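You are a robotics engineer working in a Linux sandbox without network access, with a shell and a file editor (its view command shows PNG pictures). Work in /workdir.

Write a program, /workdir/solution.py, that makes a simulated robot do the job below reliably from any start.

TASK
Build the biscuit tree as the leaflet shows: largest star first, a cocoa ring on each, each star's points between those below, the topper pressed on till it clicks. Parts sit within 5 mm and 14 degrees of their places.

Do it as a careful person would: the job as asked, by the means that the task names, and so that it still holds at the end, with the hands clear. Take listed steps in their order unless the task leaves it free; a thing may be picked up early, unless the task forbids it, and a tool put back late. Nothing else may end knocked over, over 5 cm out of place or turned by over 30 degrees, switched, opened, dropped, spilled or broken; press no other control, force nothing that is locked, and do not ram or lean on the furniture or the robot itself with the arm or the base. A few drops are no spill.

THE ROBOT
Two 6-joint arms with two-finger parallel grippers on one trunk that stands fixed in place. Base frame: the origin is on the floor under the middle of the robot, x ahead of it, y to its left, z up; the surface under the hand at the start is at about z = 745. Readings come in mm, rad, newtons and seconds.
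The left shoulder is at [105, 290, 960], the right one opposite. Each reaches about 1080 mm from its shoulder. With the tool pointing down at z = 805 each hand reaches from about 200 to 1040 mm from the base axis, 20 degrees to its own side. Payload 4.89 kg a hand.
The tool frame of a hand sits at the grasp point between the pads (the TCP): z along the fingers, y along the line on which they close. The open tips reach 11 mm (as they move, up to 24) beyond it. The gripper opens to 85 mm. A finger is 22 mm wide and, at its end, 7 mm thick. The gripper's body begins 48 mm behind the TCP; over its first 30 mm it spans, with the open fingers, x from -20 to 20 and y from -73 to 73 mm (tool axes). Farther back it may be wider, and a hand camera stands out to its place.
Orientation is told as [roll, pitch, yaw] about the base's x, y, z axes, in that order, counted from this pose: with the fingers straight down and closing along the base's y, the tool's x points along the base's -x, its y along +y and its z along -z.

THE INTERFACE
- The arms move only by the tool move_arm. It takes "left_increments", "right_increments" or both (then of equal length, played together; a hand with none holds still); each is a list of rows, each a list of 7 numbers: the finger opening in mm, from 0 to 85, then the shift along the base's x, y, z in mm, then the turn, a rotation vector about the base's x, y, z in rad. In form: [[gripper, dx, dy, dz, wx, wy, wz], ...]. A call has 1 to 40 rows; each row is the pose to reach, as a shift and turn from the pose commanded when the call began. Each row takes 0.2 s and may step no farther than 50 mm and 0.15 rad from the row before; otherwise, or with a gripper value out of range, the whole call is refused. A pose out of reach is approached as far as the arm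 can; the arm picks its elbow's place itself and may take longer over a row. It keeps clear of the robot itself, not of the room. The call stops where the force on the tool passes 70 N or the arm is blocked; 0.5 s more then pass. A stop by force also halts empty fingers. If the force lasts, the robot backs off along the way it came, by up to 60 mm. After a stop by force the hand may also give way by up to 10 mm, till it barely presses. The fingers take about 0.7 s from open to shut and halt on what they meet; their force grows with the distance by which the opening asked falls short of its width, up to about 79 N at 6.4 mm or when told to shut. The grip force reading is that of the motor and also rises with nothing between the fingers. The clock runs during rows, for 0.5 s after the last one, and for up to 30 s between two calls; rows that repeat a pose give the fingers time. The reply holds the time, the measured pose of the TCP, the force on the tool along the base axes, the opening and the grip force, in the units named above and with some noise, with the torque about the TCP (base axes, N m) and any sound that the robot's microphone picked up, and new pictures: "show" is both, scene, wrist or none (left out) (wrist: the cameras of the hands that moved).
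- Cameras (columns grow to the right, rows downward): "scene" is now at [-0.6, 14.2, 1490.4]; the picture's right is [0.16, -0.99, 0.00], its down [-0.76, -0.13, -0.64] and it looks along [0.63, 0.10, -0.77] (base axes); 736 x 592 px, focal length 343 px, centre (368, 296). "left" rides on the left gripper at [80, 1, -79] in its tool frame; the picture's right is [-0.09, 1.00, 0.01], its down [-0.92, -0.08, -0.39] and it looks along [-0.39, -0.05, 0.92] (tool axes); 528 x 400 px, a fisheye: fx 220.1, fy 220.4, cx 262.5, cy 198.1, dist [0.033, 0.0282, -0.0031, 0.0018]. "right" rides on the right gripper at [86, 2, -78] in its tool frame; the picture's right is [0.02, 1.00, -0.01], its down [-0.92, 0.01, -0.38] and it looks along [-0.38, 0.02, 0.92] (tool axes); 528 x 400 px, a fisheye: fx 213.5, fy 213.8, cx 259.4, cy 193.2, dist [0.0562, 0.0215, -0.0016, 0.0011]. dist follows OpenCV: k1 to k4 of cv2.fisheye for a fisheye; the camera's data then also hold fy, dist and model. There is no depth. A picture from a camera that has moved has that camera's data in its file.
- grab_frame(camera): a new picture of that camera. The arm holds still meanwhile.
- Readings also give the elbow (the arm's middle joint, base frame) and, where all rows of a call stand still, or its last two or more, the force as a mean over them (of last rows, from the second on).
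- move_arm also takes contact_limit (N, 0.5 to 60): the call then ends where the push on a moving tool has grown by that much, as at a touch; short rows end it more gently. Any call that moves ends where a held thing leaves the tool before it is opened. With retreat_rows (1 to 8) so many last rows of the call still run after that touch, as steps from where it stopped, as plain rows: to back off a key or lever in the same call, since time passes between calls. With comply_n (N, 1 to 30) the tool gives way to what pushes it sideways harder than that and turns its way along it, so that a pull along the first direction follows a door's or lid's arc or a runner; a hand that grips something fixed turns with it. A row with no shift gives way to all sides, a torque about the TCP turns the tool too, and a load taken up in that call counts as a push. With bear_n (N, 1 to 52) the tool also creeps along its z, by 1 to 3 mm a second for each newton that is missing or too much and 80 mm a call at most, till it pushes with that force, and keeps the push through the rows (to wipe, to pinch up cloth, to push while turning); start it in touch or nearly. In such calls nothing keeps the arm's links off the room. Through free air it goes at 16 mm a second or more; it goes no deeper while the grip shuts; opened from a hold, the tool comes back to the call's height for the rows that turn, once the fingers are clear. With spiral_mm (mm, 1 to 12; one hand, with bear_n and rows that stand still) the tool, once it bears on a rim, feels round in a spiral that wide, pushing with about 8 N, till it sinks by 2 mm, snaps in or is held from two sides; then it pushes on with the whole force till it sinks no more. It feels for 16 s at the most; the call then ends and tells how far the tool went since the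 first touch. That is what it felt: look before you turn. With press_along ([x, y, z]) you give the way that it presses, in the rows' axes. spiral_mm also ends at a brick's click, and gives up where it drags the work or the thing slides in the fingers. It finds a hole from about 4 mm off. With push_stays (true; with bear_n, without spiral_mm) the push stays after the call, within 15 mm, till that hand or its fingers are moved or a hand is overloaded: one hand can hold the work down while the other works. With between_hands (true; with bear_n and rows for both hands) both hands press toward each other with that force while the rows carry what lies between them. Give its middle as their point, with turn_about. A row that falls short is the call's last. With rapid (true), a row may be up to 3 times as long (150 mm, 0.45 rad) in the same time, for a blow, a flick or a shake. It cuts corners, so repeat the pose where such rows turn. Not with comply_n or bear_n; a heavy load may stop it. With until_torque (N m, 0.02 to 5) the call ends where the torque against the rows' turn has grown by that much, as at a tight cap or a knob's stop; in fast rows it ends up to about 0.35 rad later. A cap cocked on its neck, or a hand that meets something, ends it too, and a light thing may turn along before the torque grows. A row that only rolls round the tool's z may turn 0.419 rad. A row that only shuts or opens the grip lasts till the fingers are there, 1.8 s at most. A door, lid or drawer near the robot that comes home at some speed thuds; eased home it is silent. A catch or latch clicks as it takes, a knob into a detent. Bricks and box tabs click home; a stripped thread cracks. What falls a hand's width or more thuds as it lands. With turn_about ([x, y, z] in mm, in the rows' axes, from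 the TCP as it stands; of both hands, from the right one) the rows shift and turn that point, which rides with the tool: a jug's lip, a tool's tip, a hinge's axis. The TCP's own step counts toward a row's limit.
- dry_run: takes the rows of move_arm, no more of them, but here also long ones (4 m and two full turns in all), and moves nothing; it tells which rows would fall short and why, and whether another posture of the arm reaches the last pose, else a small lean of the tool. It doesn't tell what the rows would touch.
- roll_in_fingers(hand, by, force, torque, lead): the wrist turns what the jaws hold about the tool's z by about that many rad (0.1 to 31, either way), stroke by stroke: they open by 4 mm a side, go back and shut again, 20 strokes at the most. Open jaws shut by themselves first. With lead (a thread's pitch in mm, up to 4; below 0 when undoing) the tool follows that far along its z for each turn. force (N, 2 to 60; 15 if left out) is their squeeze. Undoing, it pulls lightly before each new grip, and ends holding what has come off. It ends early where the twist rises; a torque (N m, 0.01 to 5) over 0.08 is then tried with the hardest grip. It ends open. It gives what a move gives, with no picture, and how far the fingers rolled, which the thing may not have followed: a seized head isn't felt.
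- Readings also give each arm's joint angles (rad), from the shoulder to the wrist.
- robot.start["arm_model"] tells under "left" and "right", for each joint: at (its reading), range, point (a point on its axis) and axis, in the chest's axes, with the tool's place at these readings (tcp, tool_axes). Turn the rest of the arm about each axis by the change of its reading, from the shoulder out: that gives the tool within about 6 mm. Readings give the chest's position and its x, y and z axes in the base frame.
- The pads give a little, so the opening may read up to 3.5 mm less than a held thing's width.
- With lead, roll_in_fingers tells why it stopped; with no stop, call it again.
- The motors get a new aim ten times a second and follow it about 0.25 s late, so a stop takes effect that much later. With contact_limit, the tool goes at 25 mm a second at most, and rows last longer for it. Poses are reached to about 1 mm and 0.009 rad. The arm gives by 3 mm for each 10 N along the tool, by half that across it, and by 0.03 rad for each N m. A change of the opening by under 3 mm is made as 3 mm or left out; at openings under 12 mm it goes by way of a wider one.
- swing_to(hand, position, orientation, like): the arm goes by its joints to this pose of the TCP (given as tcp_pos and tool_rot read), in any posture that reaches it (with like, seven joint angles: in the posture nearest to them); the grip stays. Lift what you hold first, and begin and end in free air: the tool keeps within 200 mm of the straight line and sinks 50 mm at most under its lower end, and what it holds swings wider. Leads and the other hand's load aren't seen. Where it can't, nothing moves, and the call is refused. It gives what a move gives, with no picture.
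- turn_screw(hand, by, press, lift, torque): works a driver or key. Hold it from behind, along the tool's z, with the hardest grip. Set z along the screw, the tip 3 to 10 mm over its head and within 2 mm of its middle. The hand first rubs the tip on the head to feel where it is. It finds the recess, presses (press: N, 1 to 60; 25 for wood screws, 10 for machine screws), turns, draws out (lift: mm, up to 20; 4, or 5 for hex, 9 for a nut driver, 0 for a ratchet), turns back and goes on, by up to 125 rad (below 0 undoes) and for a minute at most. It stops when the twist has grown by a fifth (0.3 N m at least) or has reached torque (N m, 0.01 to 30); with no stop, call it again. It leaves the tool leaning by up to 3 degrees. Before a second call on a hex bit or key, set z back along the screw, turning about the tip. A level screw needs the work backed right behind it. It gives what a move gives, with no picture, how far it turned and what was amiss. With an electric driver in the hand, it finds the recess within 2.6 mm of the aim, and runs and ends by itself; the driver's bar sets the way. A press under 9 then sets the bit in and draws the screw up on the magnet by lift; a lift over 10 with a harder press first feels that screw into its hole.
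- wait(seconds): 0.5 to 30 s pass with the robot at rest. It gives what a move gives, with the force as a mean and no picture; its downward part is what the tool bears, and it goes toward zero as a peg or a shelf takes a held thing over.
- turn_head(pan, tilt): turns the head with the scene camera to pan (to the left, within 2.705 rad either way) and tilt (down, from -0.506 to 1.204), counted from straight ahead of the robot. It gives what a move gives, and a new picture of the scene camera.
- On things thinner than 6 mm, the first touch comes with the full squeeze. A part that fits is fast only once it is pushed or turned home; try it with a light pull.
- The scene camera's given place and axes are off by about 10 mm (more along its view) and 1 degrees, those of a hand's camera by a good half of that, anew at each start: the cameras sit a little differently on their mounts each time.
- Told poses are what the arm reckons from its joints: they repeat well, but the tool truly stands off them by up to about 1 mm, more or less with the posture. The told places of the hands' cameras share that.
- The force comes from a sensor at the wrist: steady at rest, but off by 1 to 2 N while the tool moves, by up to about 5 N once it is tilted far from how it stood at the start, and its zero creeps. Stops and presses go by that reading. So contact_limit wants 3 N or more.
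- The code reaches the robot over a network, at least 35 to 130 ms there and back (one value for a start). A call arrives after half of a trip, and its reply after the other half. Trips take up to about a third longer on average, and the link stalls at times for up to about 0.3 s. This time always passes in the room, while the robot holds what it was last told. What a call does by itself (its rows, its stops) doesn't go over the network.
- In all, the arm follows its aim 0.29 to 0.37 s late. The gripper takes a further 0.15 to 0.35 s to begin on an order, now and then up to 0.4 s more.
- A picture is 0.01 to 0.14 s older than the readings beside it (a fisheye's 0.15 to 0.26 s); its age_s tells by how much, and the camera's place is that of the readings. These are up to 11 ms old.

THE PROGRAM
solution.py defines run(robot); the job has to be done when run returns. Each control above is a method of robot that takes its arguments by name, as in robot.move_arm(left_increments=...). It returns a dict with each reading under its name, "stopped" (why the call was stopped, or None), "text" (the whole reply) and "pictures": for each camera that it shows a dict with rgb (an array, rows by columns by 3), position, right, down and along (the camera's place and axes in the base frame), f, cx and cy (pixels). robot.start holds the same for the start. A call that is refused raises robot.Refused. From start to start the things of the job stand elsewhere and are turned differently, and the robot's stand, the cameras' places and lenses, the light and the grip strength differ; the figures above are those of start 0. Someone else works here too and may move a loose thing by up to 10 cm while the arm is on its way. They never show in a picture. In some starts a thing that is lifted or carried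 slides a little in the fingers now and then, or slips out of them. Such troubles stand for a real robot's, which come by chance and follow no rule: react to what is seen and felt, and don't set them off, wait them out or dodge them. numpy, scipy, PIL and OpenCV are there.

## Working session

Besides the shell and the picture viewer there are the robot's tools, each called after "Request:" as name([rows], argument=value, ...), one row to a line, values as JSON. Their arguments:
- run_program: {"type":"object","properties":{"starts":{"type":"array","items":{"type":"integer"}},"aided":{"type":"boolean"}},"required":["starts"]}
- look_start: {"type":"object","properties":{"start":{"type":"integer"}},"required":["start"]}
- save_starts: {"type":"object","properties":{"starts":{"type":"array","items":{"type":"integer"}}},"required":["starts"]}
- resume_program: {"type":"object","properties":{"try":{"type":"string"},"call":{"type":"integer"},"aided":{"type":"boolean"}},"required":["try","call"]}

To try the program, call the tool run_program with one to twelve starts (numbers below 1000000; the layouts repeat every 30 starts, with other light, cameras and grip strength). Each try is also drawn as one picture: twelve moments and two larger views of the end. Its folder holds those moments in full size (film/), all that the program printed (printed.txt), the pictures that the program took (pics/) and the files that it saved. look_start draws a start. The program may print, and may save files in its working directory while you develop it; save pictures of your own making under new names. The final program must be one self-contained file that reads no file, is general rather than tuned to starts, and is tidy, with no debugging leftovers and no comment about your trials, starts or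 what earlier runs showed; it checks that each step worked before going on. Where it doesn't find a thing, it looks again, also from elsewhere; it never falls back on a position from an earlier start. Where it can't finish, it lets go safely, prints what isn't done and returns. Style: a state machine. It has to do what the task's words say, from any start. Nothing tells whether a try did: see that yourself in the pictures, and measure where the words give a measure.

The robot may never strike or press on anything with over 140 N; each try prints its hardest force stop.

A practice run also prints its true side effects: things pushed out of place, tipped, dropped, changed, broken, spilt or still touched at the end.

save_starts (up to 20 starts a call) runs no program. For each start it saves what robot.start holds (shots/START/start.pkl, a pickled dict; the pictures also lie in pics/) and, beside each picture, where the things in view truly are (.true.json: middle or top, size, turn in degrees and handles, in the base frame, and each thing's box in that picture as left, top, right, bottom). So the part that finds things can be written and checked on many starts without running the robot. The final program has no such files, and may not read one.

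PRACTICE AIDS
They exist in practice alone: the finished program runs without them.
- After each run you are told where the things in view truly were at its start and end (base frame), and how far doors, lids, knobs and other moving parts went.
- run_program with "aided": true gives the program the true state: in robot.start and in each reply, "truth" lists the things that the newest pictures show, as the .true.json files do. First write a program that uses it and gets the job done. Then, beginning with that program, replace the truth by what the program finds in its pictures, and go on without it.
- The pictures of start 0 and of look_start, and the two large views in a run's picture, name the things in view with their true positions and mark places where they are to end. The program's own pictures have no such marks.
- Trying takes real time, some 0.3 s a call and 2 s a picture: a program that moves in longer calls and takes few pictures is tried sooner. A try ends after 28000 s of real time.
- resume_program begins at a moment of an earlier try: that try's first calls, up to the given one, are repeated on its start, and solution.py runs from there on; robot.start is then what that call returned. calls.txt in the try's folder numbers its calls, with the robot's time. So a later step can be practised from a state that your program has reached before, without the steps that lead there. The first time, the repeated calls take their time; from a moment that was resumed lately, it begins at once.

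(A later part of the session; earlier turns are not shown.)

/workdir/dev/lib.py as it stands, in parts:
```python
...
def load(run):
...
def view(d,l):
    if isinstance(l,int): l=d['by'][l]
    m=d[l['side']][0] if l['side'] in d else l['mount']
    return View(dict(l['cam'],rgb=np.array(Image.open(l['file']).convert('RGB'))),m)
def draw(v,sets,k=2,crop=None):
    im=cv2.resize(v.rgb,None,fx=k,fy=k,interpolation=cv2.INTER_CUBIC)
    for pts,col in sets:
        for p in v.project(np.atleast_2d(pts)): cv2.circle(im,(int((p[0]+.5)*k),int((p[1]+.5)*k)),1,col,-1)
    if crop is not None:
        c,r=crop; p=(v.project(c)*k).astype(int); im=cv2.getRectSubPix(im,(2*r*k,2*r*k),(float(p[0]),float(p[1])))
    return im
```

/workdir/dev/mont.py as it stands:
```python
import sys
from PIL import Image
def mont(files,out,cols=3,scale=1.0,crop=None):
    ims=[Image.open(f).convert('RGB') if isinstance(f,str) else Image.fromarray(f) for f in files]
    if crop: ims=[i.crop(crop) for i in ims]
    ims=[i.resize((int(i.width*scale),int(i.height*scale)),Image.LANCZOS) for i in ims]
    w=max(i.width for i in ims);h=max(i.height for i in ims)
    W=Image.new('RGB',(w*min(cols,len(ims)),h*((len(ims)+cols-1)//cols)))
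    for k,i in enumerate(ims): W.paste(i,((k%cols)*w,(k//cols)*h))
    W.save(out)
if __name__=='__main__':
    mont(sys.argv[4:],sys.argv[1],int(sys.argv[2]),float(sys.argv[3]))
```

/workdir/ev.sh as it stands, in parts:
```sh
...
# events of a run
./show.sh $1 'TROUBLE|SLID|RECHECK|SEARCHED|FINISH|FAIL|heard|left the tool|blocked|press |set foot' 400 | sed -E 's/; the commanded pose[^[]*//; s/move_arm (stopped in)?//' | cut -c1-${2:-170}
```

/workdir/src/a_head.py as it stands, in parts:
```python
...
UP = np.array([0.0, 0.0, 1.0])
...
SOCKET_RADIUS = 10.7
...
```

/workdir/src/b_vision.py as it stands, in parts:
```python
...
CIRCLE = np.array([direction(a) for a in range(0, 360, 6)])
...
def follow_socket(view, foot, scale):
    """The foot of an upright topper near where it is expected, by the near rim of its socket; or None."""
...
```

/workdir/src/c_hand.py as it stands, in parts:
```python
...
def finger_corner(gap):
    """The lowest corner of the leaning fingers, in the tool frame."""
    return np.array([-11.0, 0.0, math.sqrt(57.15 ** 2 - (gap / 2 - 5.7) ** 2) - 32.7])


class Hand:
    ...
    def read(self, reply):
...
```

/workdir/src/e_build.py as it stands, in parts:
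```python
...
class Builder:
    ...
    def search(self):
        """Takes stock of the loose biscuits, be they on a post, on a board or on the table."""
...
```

View /tmp/a.png

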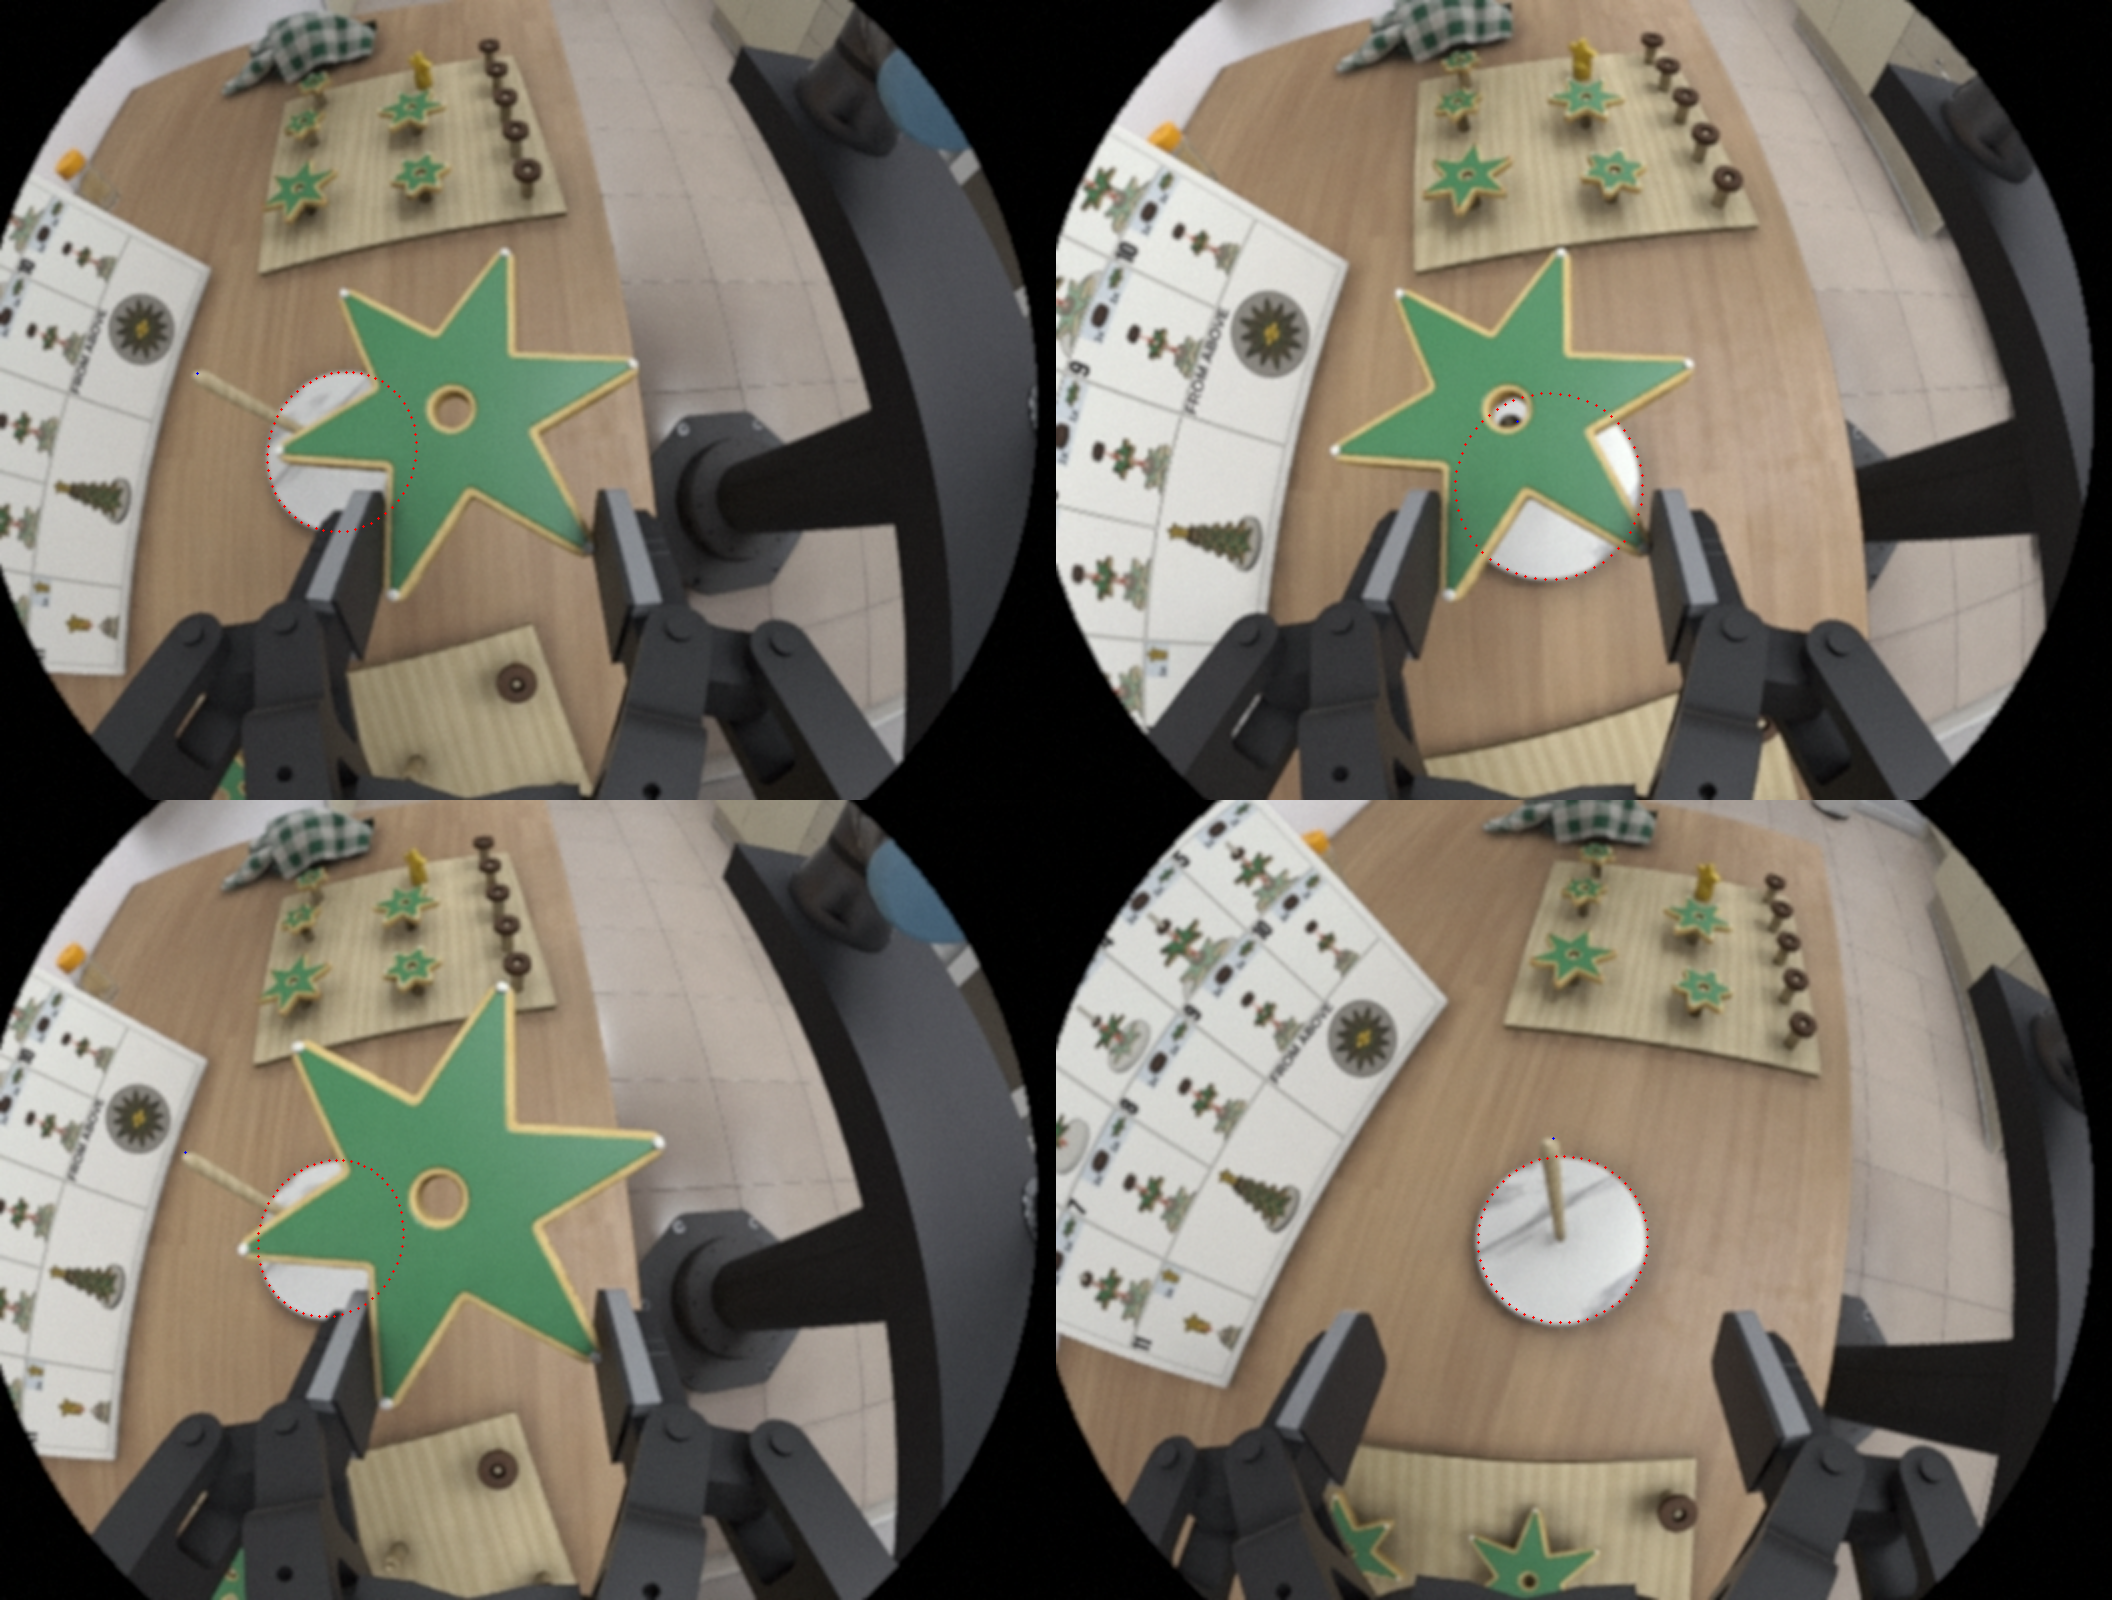

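```bash
cd /workdir && cat > dev/t13.py <<'E'
exec(open('/workdir/dev/lib.py').read())
ims=[]
for run in ['016_start0','016_start2','016_start3','016_start4','016_start6','016_start9','016_start10','016_start11']:
    d=load(run)
    L=[l for l in d['log'] if l['tag'] in('aim','set_topper')]
    first={}
    for a,b in zip(L,L[1:]):
        if a['k']==b['k']: first.setdefault(a['k'],(a,b))
    ks=sorted(first)
    for k in (ks[0],ks[len(ks)//2],ks[-1]):
        l,l2=first[k]
        v=view(d,l); tip=l2['disc']+UP*167*d['scale']
        ims.append(draw(v,[(tip,(255,0,0))],4,(tip,35)))
mont(ims,'/tmp/b.png',6)
E
python3 dev/t13.py
```

```text
(no output)
```

View /tmp/b.png

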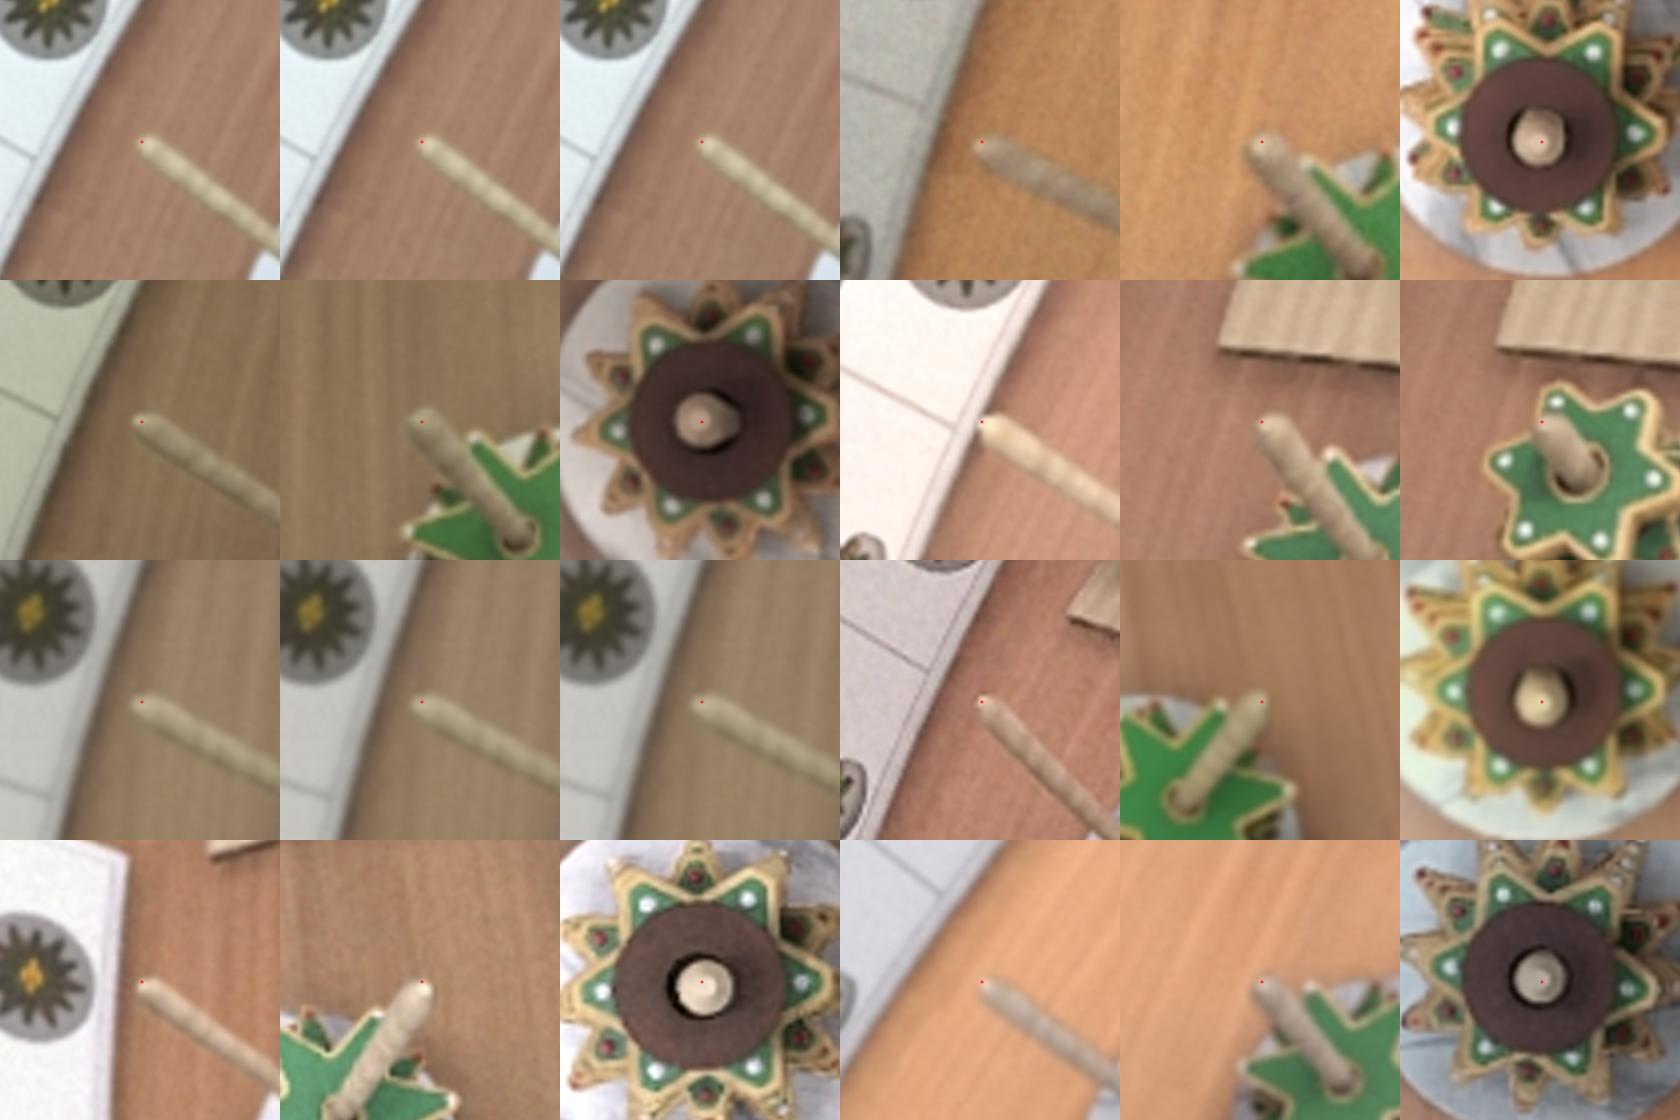

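```bash
cd /workdir && for s in 2 3 4 9 10 11; do echo == $s; sed -n '/CHOOSE 18/,$p' runs/016_start$s/out.txt | sed -E 's/; the commanded pose[^[]*//; s/move_arm (stopped in)?//; s/ +/ /g' | grep -v "go error" | head -22 | cut -c1-300; done; tail -8 runs/015_start1/out.txt | cut -c1-300
```

```text
== 2
1216.8 #718 CHOOSE 18 Ring [413.1 502.8 800.7] yaw 8.6 sl [0. 0.]
1242.0 #731 topper (array([ 693.42, -324.1 , 14.7 ]), array([-0.05, -0.97, -0.22]))
1257.9 #735 !! row 34 (right hand): the force on the tool changed by as much as was asked[]
1284.1 #752 !! row 3 (right hand): the held thing left the tool[]
1300.5 #764 pinch 18 right h 87 w 36.2 +0.90/+1.0:1.0 +0.30/+0.7:1.7 -0.30/+0.7:2.3 -0.90/+0.2:2.9 -1.50/-0.3:4.9 -2.10/-1.1:1.8 -2.70/-1.4:4.7 -2.70/-1.1:3.8 -3.30/-1.4:5.0 -3.90/-1.4:6.1 -4.13/-1.9:7.0 -4.63/-1.9:8.8 -4.75/-1.9:9.1 True
1321.2 #768 !! row 30 (right hand): the force on the tool changed by as much as was asked[]
1340.6 #776 topper (array([ 707.29, -191.56, 1.72]), array([-0.01, 0.01, 1. ]))
1368.7 #791 !! row 3 (right hand): the held thing left the tool[]
1381.7 #799 !! row 3 (right hand): the held thing left the tool[]
1385.0 #801 !! row 3 (right hand): the held thing left the tool[]
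1400.4 #811 pinch 18 right h 193 w 22.2 +0.30/+0.2:0.8 -0.30/+0.7:0.5 -1.50/-0.9:0.7 -2.10/-0.9:2.4 -2.70/-2.2:0.5 -2.70/-1.9:2.0 -2.70/-1.9:2.9 -3.30/-1.9:2.9 -3.90/-2.2:5.9 -4.50/-2.2:6.3 -4.91/-2.7:9.1 True
1400.4 #812 socket [-1.81 -0.05 0. ]
1411.5 #818 socket [ 1.81 0.04 -0. ]
1415.0 #819 !! row 14 (right hand): the force on the tool changed by as much as was asked[]
1417.6 #822 socket [ 1.44 0.38 -0. ]
1420.5 #823 !! row 11 (right hand): the force on the tool changed by as much as was asked[]
1423.0 #826 socket [ 1.07 0.52 -0. ]
1430.2 #828 set foot-tip [ 0.25 -1.76 -11.21]
1435.1 #831 !! row 7 (right hand): the force on the tool changed by as much as was asked[]
1446.5 #841 !! None ['heard: snap']
1448.2 #842 press True 9.6 33.2:2 32.5:13 32.4:15 31.5:16 32.9:0
1457.6 #847 FINISH 18 True
== 3
1222.9 #692 CHOOSE 18 Ring [413.7 594. 784.5] yaw 57.5 sl [0. 0.]
1248.2 #705 topper (array([ 574.95, -244.56, 1.03]), array([ 0., -0., 1.]))
1277.6 #720 !! row 3 (right hand): the held thing left the tool[]
1290.4 #728 !! row 3 (right hand): the held thing left the tool[]
1294.8 #730 !! row 3 (right hand): the held thing left the tool[]
1301.0 #734 pinch 18 right h 38 w 20.7 +0.30/+0.5:1.9 -0.30/+0.5:1.0 -0.90/+0.1:1.9 -0.90/-0.7:1.3 -1.50/-0.7:4.0 -2.10/-1.1:4.5 -2.70/-1.1:4.3 -2.70/-1.9:2.0 -2.70/-1.5:6.3 -3.30/-1.9:11.2 True
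1301.0 #735 socket [-0.38 -0.69 0. ]
1310.8 #741 TROUBLE set_topper 18 the topper is not in the fingers as it should be right [596.3 185.7 955.8] h 85.61 gf 11.5
1312.6 #742 RECOVER -> PUT_BACK
1334.1 #750 RECOVER -> FIND_TOPPER
1359.6 #762 topper (array([ 574.77, -244.09, 1.91]), array([-0. , 0.01, 1. ]))
1405.4 #787 pinch 18 right h 39 w 20.7 -1.50/-1.1:1.6 -2.10/-1.5:4.3 -2.70/-1.5:5.1 -3.30/-1.5:7.3 -3.90/-1.9:9.4 True
1405.4 #788 socket [-0.27 -0.27 -0. ]
1415.2 #794 TROUBLE set_topper 18 the topper is not in the fingers as it should be right [595.7 185.7 955.1] h 85.61 gf 9.9
1417.0 #795 RECOVER -> PUT_BACK
1438.4 #803 RECOVER -> FIND_TOPPER
1464.3 #815 topper (array([ 574.85, -243.47, 1.13]), array([-0. , 0.01, 1. ]))
1510.6 #840 pinch 18 right h 38 w 20.7 -1.50/-1.1:1.8 -2.10/-1.5:4.1 -2.70/-1.5:5.0 -3.30/-1.5:8.0 -3.90/-1.9:10.1 True
1510.6 #841 socket [-0.37 -0.44 -0. ]
1520.4 #847 TROUBLE set_topper 18 the topper is not in the fingers as it should be right [595.8 185.7 955.2] h 85.61 gf 10.1
1522.2 #848 RECOVER -> PUT_BACK
1543.5 #856 RECOVER -> FIND_TOPPER
== 4
1110.6 #654 CHOOSE 18 Ring [408.1 371.2 801.4] yaw 3.3 sl [0. 0.]
1135.0 #667 topper (array([ 599.78, -393.55, 14.62]), array([-0.19, 0.96, -0.2 ]))
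1146.0 #669 !! row 34 (right hand): the force on the tool changed by as much as was asked[]
1161.6 #680 pinch 18 right h 101 w 35.9 +0.30/+0.4:0.5 -0.30/-0.2:2.2 -0.90/-1.5:9.0 True
1177.0 #684 !! row 32 (right hand): the force on the tool changed by as much as was asked[]
1186.3 #690 topper (array([ 628.25, -203.63, 0.62]), array([-0.01, 0.01, 1. ]))
1223.8 #711 !! row 3 (right hand): the held thing left the tool[]
1227.3 #713 !! row 3 (right hand): the held thing left the tool[]
1239.5 #721 pinch 18 right h 183 w 22.0 -0.30/+0.1:2.2 -0.90/-0.4:3.9 -1.50/-0.8:6.5 -2.10/-0.8:8.2 -2.70/-2.9:35.6 -2.70/-2.9:0.7 False
1239.5 #721 TROUBLE take_topper 18 the fingers found nothing right [ 628.4 -203.3 792.6] h 182.92 gf 0.0
1246.4 #724 RECOVER -> FIND_TOPPER
1272.0 #736 topper (array([ 628.4 , -205.77, -0.75]), array([-0. , 0.06, 1. ]))
1314.6 #761 pinch 18 right h 182 w 22.0 -0.30/+0.1:0.3 -0.90/-0.8:0.6 False
1314.6 #761 TROUBLE take_topper 18 the fingers found nothing right [ 628.3 -204.8 792.9] h 182.0 gf 0.0
1321.0 #764 RECOVER -> FIND_TOPPER
1347.2 #776 topper None
1364.8 #784 TROUBLE find_topper 18 the topper was not found left [513.7 177.9 991.1] h 320 gf 0.0
1368.7 #787 RECOVER -> FIND_TOPPER
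1394.7 #799 topper None
1412.8 #807 TROUBLE find_topper 18 the topper was not found left [557.2 287. 991. ] h 320 gf 0.1
1416.8 #810 RECOVER -> FIND_TOPPER
1443.0 #822 topper None
== 9
1040.3 #657 CHOOSE 18 Ring [544.3 478.5 783.5] yaw 56.7 sl [0. 0.]
1063.6 #670 topper (array([ 572.35, -322.9 , 1.09]), array([-0., 0., 1.]))
1097.1 #691 pinch 18 right h 134 w 21.7 +0.30/+0.3:1.2 -0.30/+0.3:0.6 -0.90/-0.1:3.5 -1.50/-0.6:6.7 -2.10/-0.6:7.2 -2.70/-0.8:12.8 True
1097.1 #692 socket [-0.43 0.6 0. ]
1105.9 #698 socket [ 1.39 1.08 -0. ]
1112.2 #700 set foot-tip [ 0.34 -0.33 -13.79]
1116.8 #703 !! row 7 (right hand): the force on the tool changed by as much as was asked[]
1127.1 #713 !! None ['heard: snap']
1128.2 #714 press True 8.8 33.1:3 32.6:15 32.4:16 31.4:17 33.1:0
1136.9 #719 FINISH 18 True
== 10
1160.0 #688 CHOOSE 18 Ring [ 498. -377.7 786.9] yaw 4.2 sl [0. 0.]
1185.4 #701 topper (array([ 575.39, -380.88, 1.73]), array([ 0.01, -0. , 1. ]))
1221.0 #722 pinch 18 right h 80 w 21.4 -0.30/-0.3:2.1 -0.90/-0.7:2.9 -1.50/-0.7:4.8 -2.10/-0.7:5.6 -2.70/-1.0:9.0 True
1221.0 #723 socket [-1.37 0.6 -0.01]
1230.7 #729 socket [ 1.5 0.59 -0. ]
1237.1 #731 set foot-tip [ 0.46 -0.05 -13.62]
1242.2 #734 !! row 9 (right hand): the force on the tool changed by as much as was asked[]
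1253.4 #744 !! None ['heard: snap']
1254.5 #745 press True 9.5 30.5:3 29.8:14 29.6:16 28.8:17 30.2:0
1264.1 #750 FINISH 18 True
== 11
1114.7 #649 CHOOSE 18 Ring [ 484.1 -529. 794.1] yaw 7.6 sl [0. 0.]
1139.7 #662 topper (array([ 576.97, -500.04, 14.43]), array([ 0.77, -0.59, -0.24]))
1155.5 #666 !! row 34 (right hand): the force on the tool changed by as much as was asked[]
1180.4 #683 pinch 18 right h 142 w 34.1 +0.90/+1.1:0.8 +0.30/+0.7:2.2 -0.30/+0.7:1.4 -0.90/-0.1:4.8 -1.50/-0.1:6.4 -2.10/-0.1:6.6 -2.70/-0.5:11.1 True
1200.0 #687 !! row 31 (right hand): the force on the tool changed by as much as was asked[]
1219.7 #695 topper (array([ 608.02, -323.56, 0.86]), array([-0., 0., 1.]))
1256.9 #716 pinch 18 right h 180 w 20.9 +0.30/-0.1:0.8 -0.30/+0.3:1.3 -0.90/-0.1:3.2 -1.50/-0.5:6.0 -2.10/-0.5:7.3 -2.70/-0.9:12.6 True
1256.9 #717 socket [-0.55 0.16 0. ]
1267.3 #723 socket [1.03 0.39 0. ]
1273.9 #725 set foot-tip [ 0.3 0.07 -13.09]
1278.7 #728 !! row 8 (right hand): the force on the tool changed by as much as was asked[]
1290.3 #738 !! None ['heard: snap']
1291.4 #739 press True 9.2 31.4:2 30.8:13 30.6:15 29.7:16 31.1:-2
1301.2 #744 FINISH 18 True
    ~~~~~~~~~~~~~~~^^
  File "solution.py", line 1066, in g
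    r=f(self,*a,**k); after(self,r,a,pre); return r
  File "solution.py", line 957, in see_socket
    raise Trouble("the topper is not in the fingers as it should be")
<run_path>.Trouble: the topper is not in the fingers as it should be

1042.1 #629 FAIL <run_path>.Trouble: the topper is not in the fingers as it should be
```

```bash
cd /workdir && sed -n '700,765p' runs/016_start4/calls.txt | cut -c1-200 | head -8; cat > dev/t13.py <<'E'
exec(open('/workdir/dev/lib.py').read())
ims=[]
d=load('016_start4')
c=np.array([628.3,-204,d['rack']-20])
for l in d['log']:
    if 685<l['n']<780:
        v=view(d,l); print(l['n'],l['tag'],l['place'])
        ims.append(draw(v,[],3,(c,50)))
mont(ims[:18],'/tmp/b.png',6)
E
python3 dev/t13.py
```

```text
700 1206.9 s move_arm
701 1208.4 s move_arm
702 1209.5 s move_arm
703 1211.3 s move_arm
704 1212.6 s move_arm
705 1214.4 s move_arm
706 1215.7 s move_arm
707 1217.5 s move_arm
688 stand_topper [ 638.5 -234.2  847.7]
690 stand_topper [ 629.2 -205.8  848.3]
694 take_topper [ 628.3 -203.2  842.4]
727 find_topper [ 566.2 -244.3  991.6]
729 find_topper [ 589.2 -196.9  991.3]
731 find_topper [ 528.9 -207.6  991.4]
734 find_topper [ 647.6 -232.5  848.4]
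736 find_topper [ 632.1 -206.7  848.5]
740 take_topper [ 627.7 -204.8  842. ]
767 find_topper [ 587.8 -311.3  990.7]
769 find_topper [ 610.5 -263.7  990.9]
771 find_topper [ 550.5 -274.1  991.3]
774 find_topper [ 652.3 -230.1  848.6]
776 find_topper [ 633.2 -207.9  848.5]
```

View /tmp/b.png

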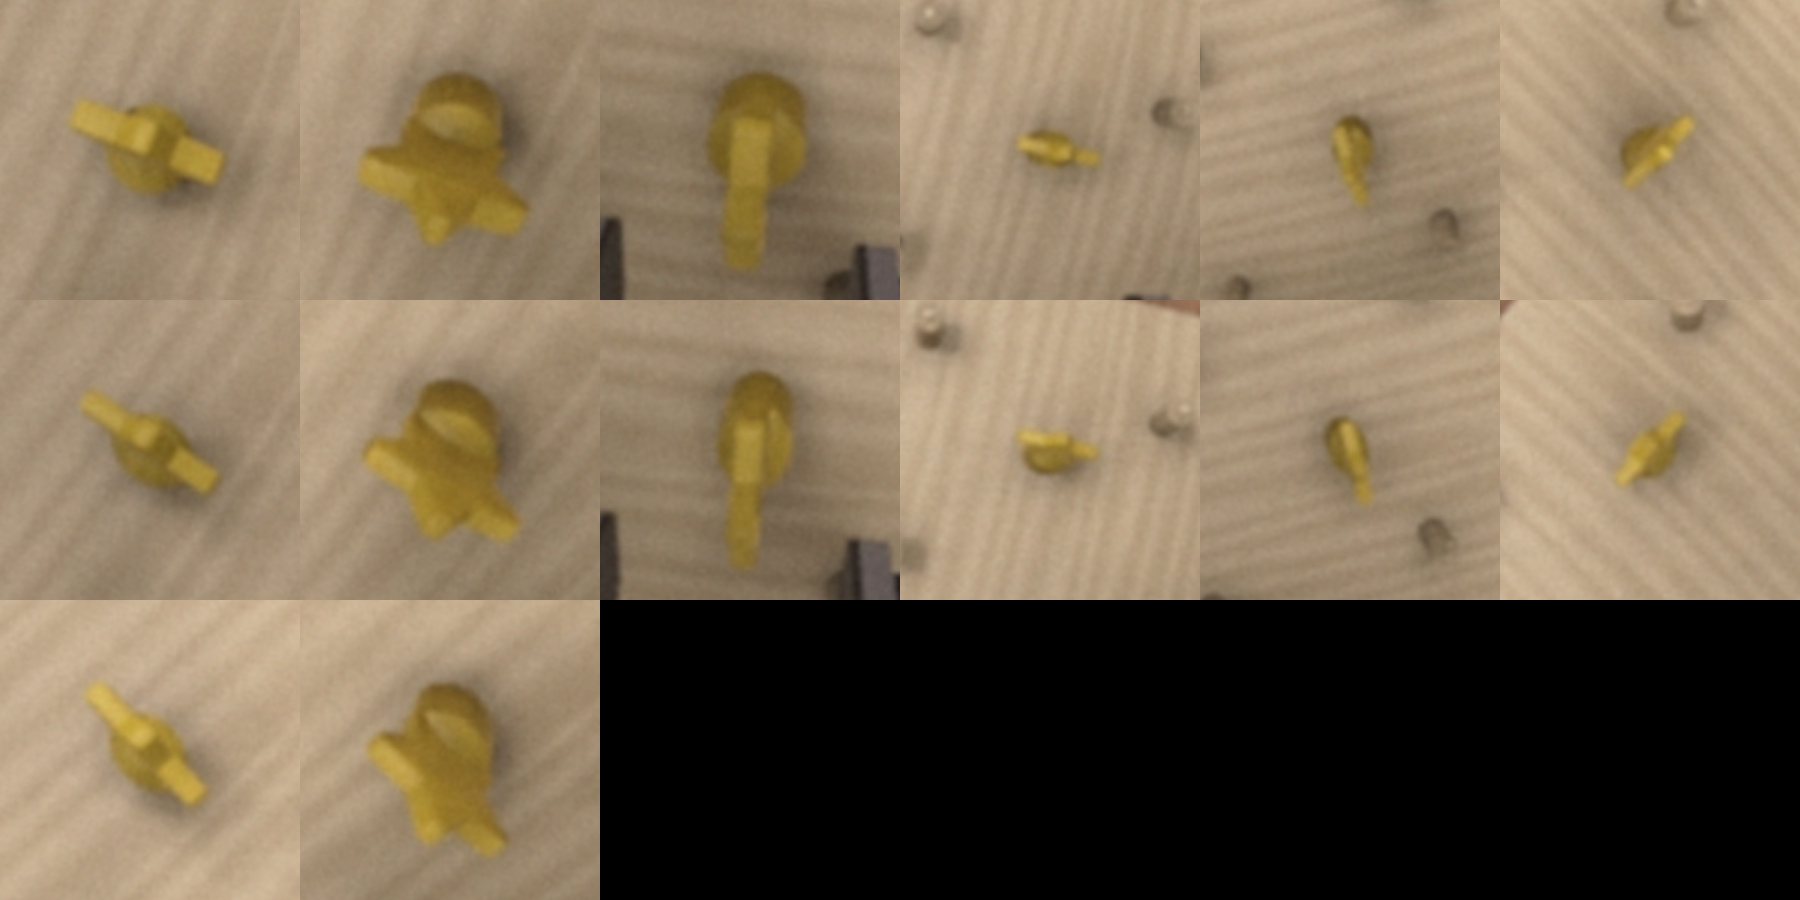

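```bash
cd /workdir && cat > dev/t13.py <<'E'
exec(open('/workdir/dev/lib.py').read())
ims=[]
for run in ('016_start3','016_start2','016_start9','016_start10','016_start11','015_start1'):
    d=load(run); sc=d.get('scale',1)
    L=[l for l in d['log'] if l['gap']<25 and l['n']>600 and abs(l['axes'][2,2])>0.99]
    for l in L[:3]+L[3:][-1:]:
        v=view(d,l)
        e=l['place']+l['axes']@[0,0,finger_corner(21)[2]+5]
        f=follow_socket(v,e,sc)
        print(run,l['n'],l['tag'],f is not None and l['axes'].T@(f-e))
        ims.append(draw(v,[(e+SOCKET_RADIUS*sc*CIRCLE,(255,0,0))]+([(f+SOCKET_RADIUS*sc*CIRCLE,(0,0,255))] if f is not None else []),3,(e+12*UP,50)))
mont(ims[:18],'/tmp/b.png',6)
E
python3 dev/t13.py
```

```text
016_start3 735 take_topper [-0.26 -0.67  0.  ]
016_start3 739 set_topper [-0.68 -0.21  0.  ]
016_start3 741 set_topper False
016_start3 900 set_topper [ 1.09  0.24 -0.  ]
016_start2 812 take_topper [-1.37 -0.04  0.  ]
016_start2 816 set_topper [-1.17 -0.19  0.  ]
016_start2 818 set_topper [ 0.44 -0.02 -0.  ]
016_start2 826 set_topper [-0.3   0.43 -0.  ]
016_start9 692 take_topper [-0.42  0.62  0.  ]
016_start9 696 set_topper [-0.47  0.73  0.  ]
016_start9 698 set_topper [ 0.96  1.62 -0.01]
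016_start10 723 take_topper [-1.63  0.59 -0.01]
016_start10 727 set_topper [-1.32  0.76  0.  ]
016_start10 729 set_topper [-0.13  1.08  0.  ]
016_start11 717 take_topper [-0.08  0.15  0.  ]
016_start11 721 set_topper [-0.08  0.14 -0.  ]
016_start11 723 set_topper [0.96 0.56 0.  ]
015_start1 624 see_socket False
015_start1 627 set_topper False
015_start1 629 see_socket False
015_start1 630 run False
```

View /tmp/b.png

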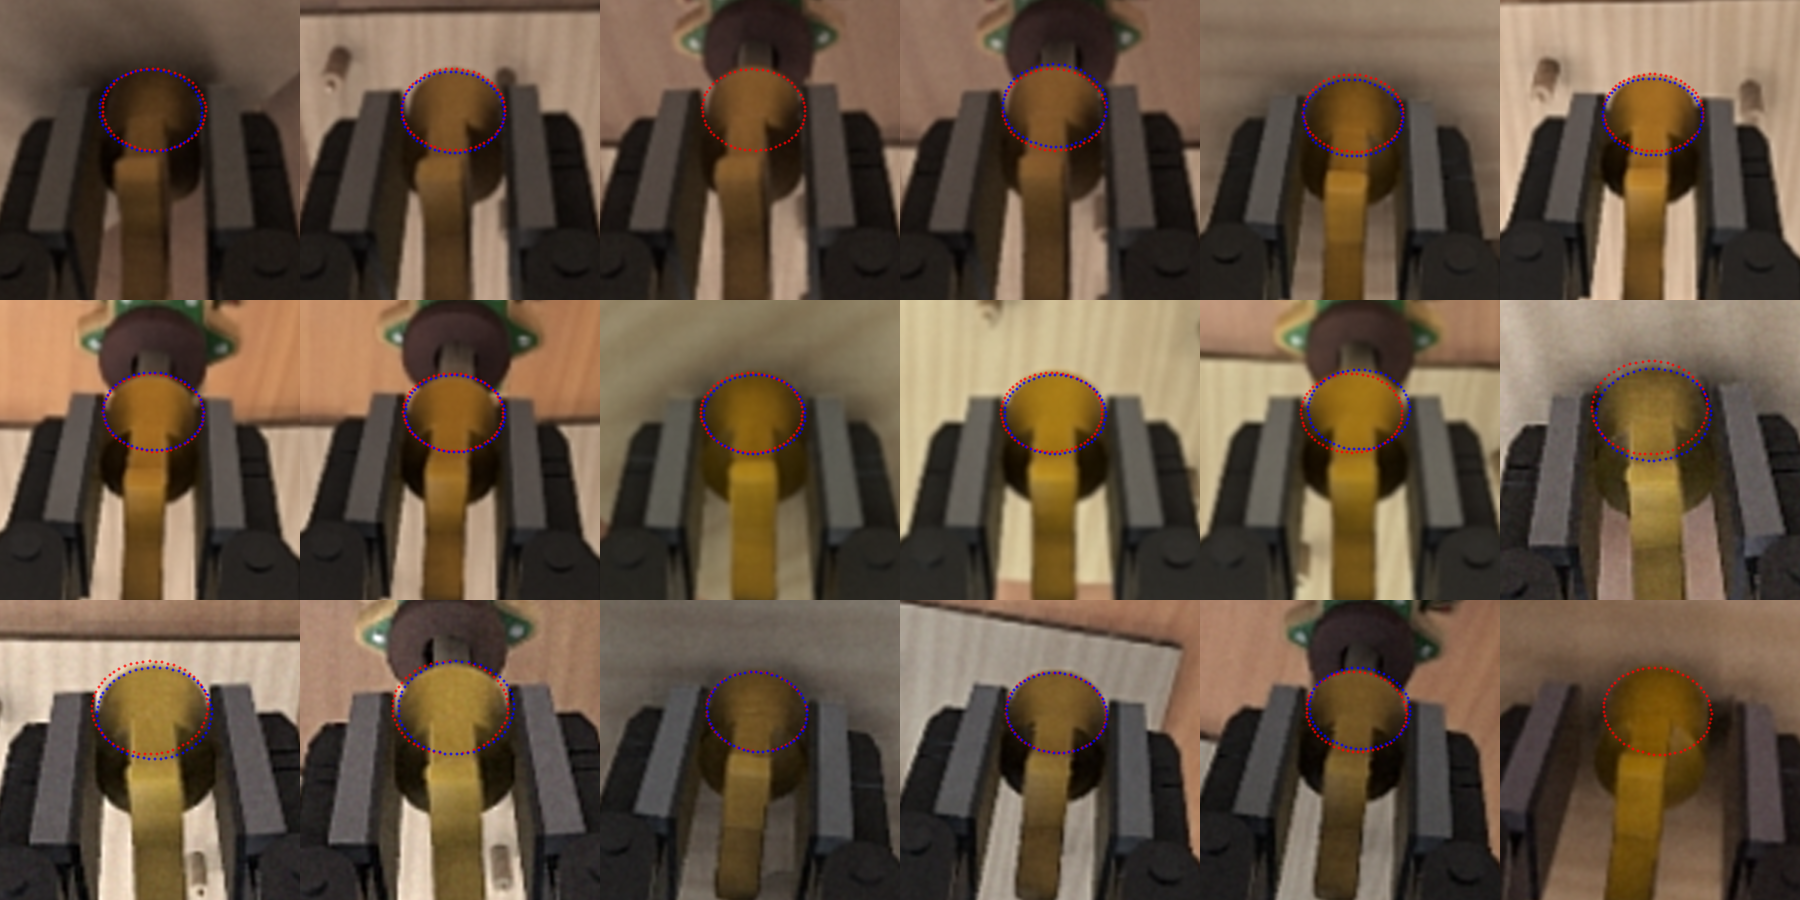

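```bash
cd /workdir && cat > dev/t14.py <<'E'
import re,glob,numpy as np,cv2
im=np.full((1000,1500,3),255,np.uint8)
for i,s in enumerate((2,3,4,9,10,11)):
    ox,oy=(i%3)*500+50,(i//3)*500+450
    for b in np.arange(-0.2,1.3,0.2): cv2.line(im,(int(ox+(b+.2)*300),oy),(int(ox+(b+.2)*300),oy-420),(220,220,220)); cv2.putText(im,'%.1f'%b,(int(ox+(b+.2)*300)-10,oy+15),0,.4,(0,0,0))
    for f in range(8): cv2.line(im,(ox,oy-f*60),(ox+430,oy-f*60),(220,220,220)); cv2.putText(im,str(f),(ox-15,oy-f*60),0,.4,(0,0,0))
    cv2.putText(im,'start %d'%s,(ox,oy-430),0,.6,(0,0,0))
    for line in open(f'runs/016_start{s}/out.txt'):
        m=re.search(r'pinch (\d+) (\w+)',line)
        if not m or m[1]=='18': continue
        for o,g,f in re.findall(r'([-+][\d.]+)/([-+][\d.]+):([\d.]+)',line):
            b=float(g)-float(o); p=(int(ox+(b+.2)*300),int(oy-float(f)*60))
            cv2.circle(im,p,5,(0,0,255) if m[2]=='left' else (255,0,0),-1 if int(m[1])%2==0 else 1)
cv2.imwrite('/tmp/b.png',im)
E
python3 dev/t14.py; grep -l "pinch" runs/*/out.txt | head -3; cat dev/e7.py | head -50
```

```text
runs/012_start0/out.txt
runs/012_start2/out.txt
runs/012_start8/out.txt
def run(robot):
    L,R=Arm(robot,'left'),Arm(robot,'right')
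    T=robot.start['truth']; t0=time.time()
    for A in (L,R):
        jaw(A,0); A.read(robot.wait(seconds=0.5)); A.level=A.gf/7.3; print('shut',A.gf)
    print('size',T[0]['size'])
    def tr(r,i):
        t=r['truth'][i]
        return (np.array(t['centre'])-A.p).round(0).tolist(),t['yaw']-T[i]['yaw'],t['tilt']
    for i,A,h0,mode,dl in [(0,L,270,'tips',0),(7,L,290,'ring',22.5),(9,R,80,'ring',22.5),(11,R,80,'ring',12),(12,R,80,'tips',0),(2,None,0,'tips',0)]:
        t=T[i]; c=np.array(t['centre']); Rr=t['size'][0]/0.866/2
        if A is None: A,h0=(L,270) if c[1]>T[12]['centre'][1]+200 else (R,80)
        lean=42
        if mode=='tips': h=h0+(t['yaw']-h0+30)%60-30
        else: h=h0+(t['yaw']+dl-h0+22.5)%45-22.5
        back,w,deep={'tips':(0.866*Rr-1,Rr+3.5,4),'ring':(0,T[0]['size'][1]/105*26.7*math.cos(rad(dl))+0.4,0)}[mode]
        pt=c-hv(h)*back; pt[2]=c[2]-4.3-deep
        p=corner_tcp(pt,h,lean,w)
        A.go(p+[0,0,50],h,lean,g=min(85,w+12))
        A.go(p,step=15)
        g=w; out=[]
        while g>w-6:
            cr=jaw(A,[g+3.3,g,g,g]); out.append(f'{g:.1f}:{A.gap}/{A.gf}')
            if cr or A.gf>0.35*A.level: break
            g-=0.4
        print('---',i,mode,dl,' '.join(out),'CRASH' if cr else '',tr(A.last,i))
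        r=A.go(p+[0,0,15],step=5); print('  lift',A.gap,A.gf,tr(r,i),end='')
        r=A.go(p+hv(h)*200+[0,0,200]); print('  out',A.gap,A.gf,tr(r,i),end='')
        r=robot.wait(seconds=5); A.read(r); print('  wait',A.gap,A.gf,tr(r,i),end='')
        r=A.go(p+[0,0,15]); print('  back',A.gap,A.gf,tr(r,i))
        A.go(p+[0,0,1],step=5)
        jaw(A,min(85,w+12))
        A.go(p+[0,0,50])
    print(time.time()-t0)
```

View /tmp/b.png

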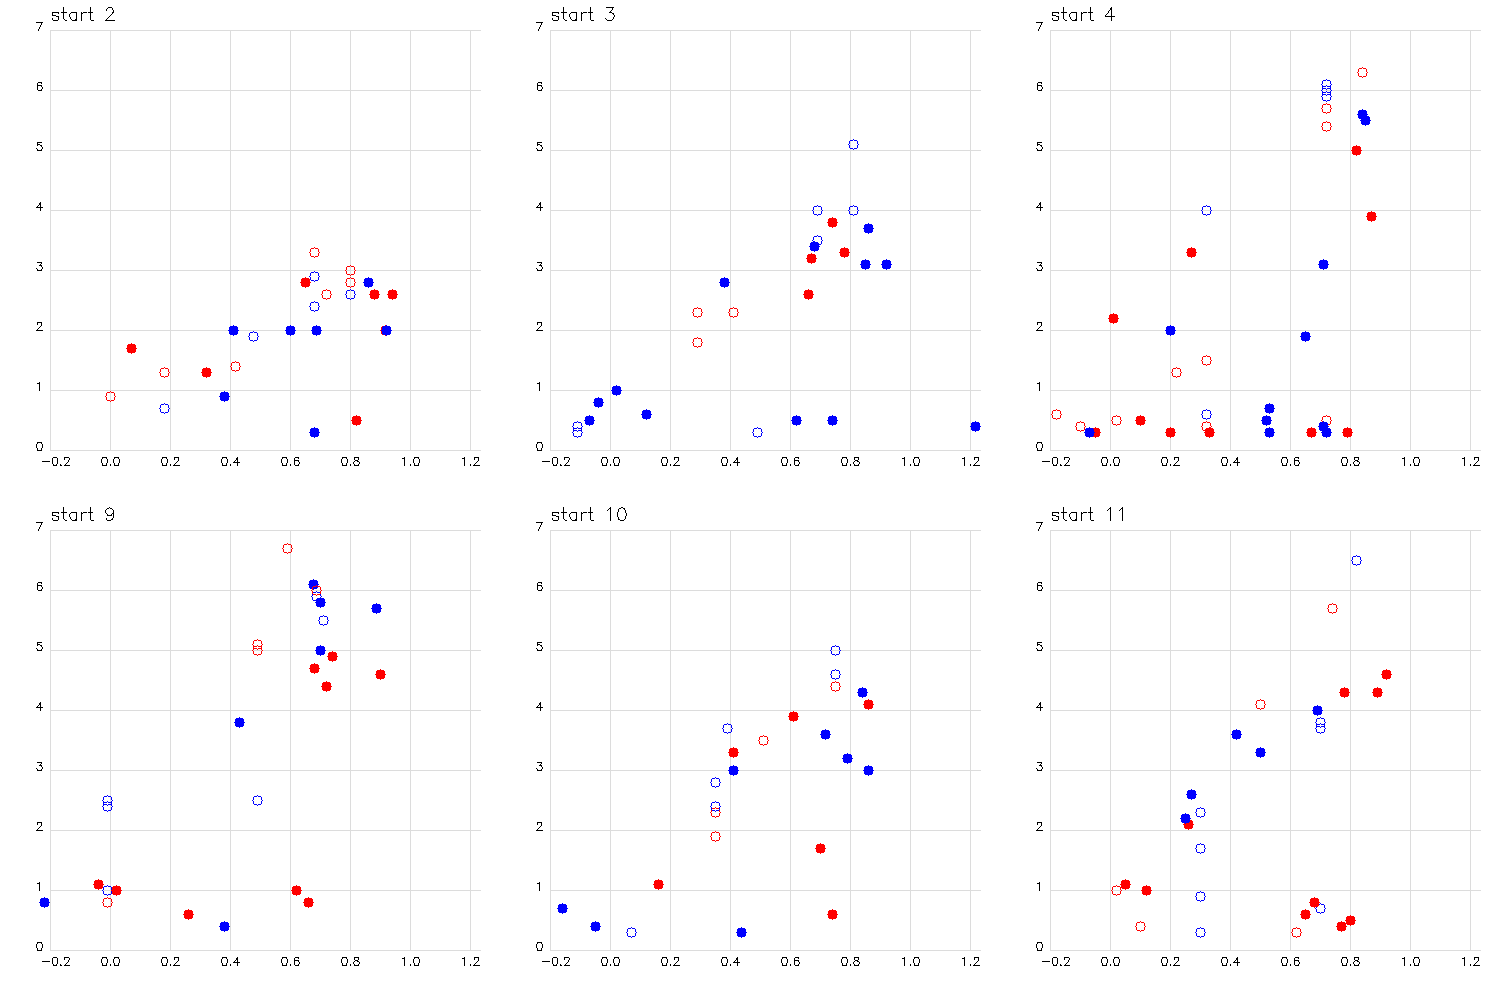

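```bash
cd /workdir && cat > dev/t14.py <<'E'
import re,glob,sys,numpy as np
for f in sorted(glob.glob(f'runs/{sys.argv[1]}_start*/out.txt')):
    k=None; rows={}
    for line in open(f):
        m=re.search(r'pinch (\d+) (\w+) h \S+ w (\S+)',line)
        if m: k=int(m[1]); rows.setdefault(k,[]).append('[%s]'%m[3][:2])
        m=re.search(r'(held|SLID) d.*sl \[ *(\S+) +(\S+) *\]',line)
        if m: rows[k].append('%.1f'%np.hypot(float(m[2]),float(m[3].rstrip(']'))))
    print(f[9:-8],' '.join(' '.join(v[:1]+v[1:2]+v[2:][-1:]) for k,v in rows.items() if k%2==0 and k<18))
E
python3 dev/t14.py 016; grep -h "check CHOOSE" runs/016_start{3,4,9,10,11}/out.txt | awk 'NR%2==1' | grep -o "dyaw=[-0-9]*" | sort | uniq -c
```

```text
start0 [53] 11.9 50.4
start10 [53] 0.2 0.3 [49] 0.2 0.4 [46] 0.8 0.8 [70] 0.7 0.7 [71] 0.4 1.9 [64] 0.6 0.9 [56] 0.2 1.0 [50] 1.1 0.8 [42] 1.5 1.0
start11 [52] 0.4 1.3 [48] 0.1 1.2 [45] 0.4 1.1 [69] 1.0 1.1 [68] 0.1 1.0 [61] 0.9 3.3 [55] 0.5 1.7 [50] 0.6 2.4 [41] 0.4 1.6
start2 [56] 0.6 0.3 [52] 2.9 42.2 [48] 0.4 0.4 [45] 0.2 0.2 [67] 0.7 1.2 [66] 0.8 0.4 [59] 0.2 1.9 [53] 1.0 2.8 [44] 1.0 1.1
start3 [52] 0.2 0.4 [49] 0.3 0.5 [45] 0.3 0.4 [69] 1.1 1.0 [69] 0.1 1.4 [63] 1.1 0.8 [55] 0.2 0.9 [49] 1.3 1.0 [41] 0.8 0.7
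start4 [55] 0.3 0.2 [51] 0.1 0.6 [47] 0.3 0.5 [44] 0.5 0.5 [66] 0.5 0.2 [65] 0.2 0.5 [58] 0.5 1.9 [51] 0.6 2.6 [43] 1.2 3.4
start6 [53] 0.2 17.5
start9 [54] 0.2 0.2 [50] 0.1 0.5 [47] 0.4 0.4 [44] 0.2 0.9 [65] 1.4 1.6 [65] 1.1 1.5 [57] 0.4 1.2 [50] 1.1 1.3 [43] 0.7 1.8
     16 dyaw=-0
      1 dyaw=-1
      1 dyaw=-30
     20 dyaw=0
      3 dyaw=1
      1 dyaw=29
      3 dyaw=30
```

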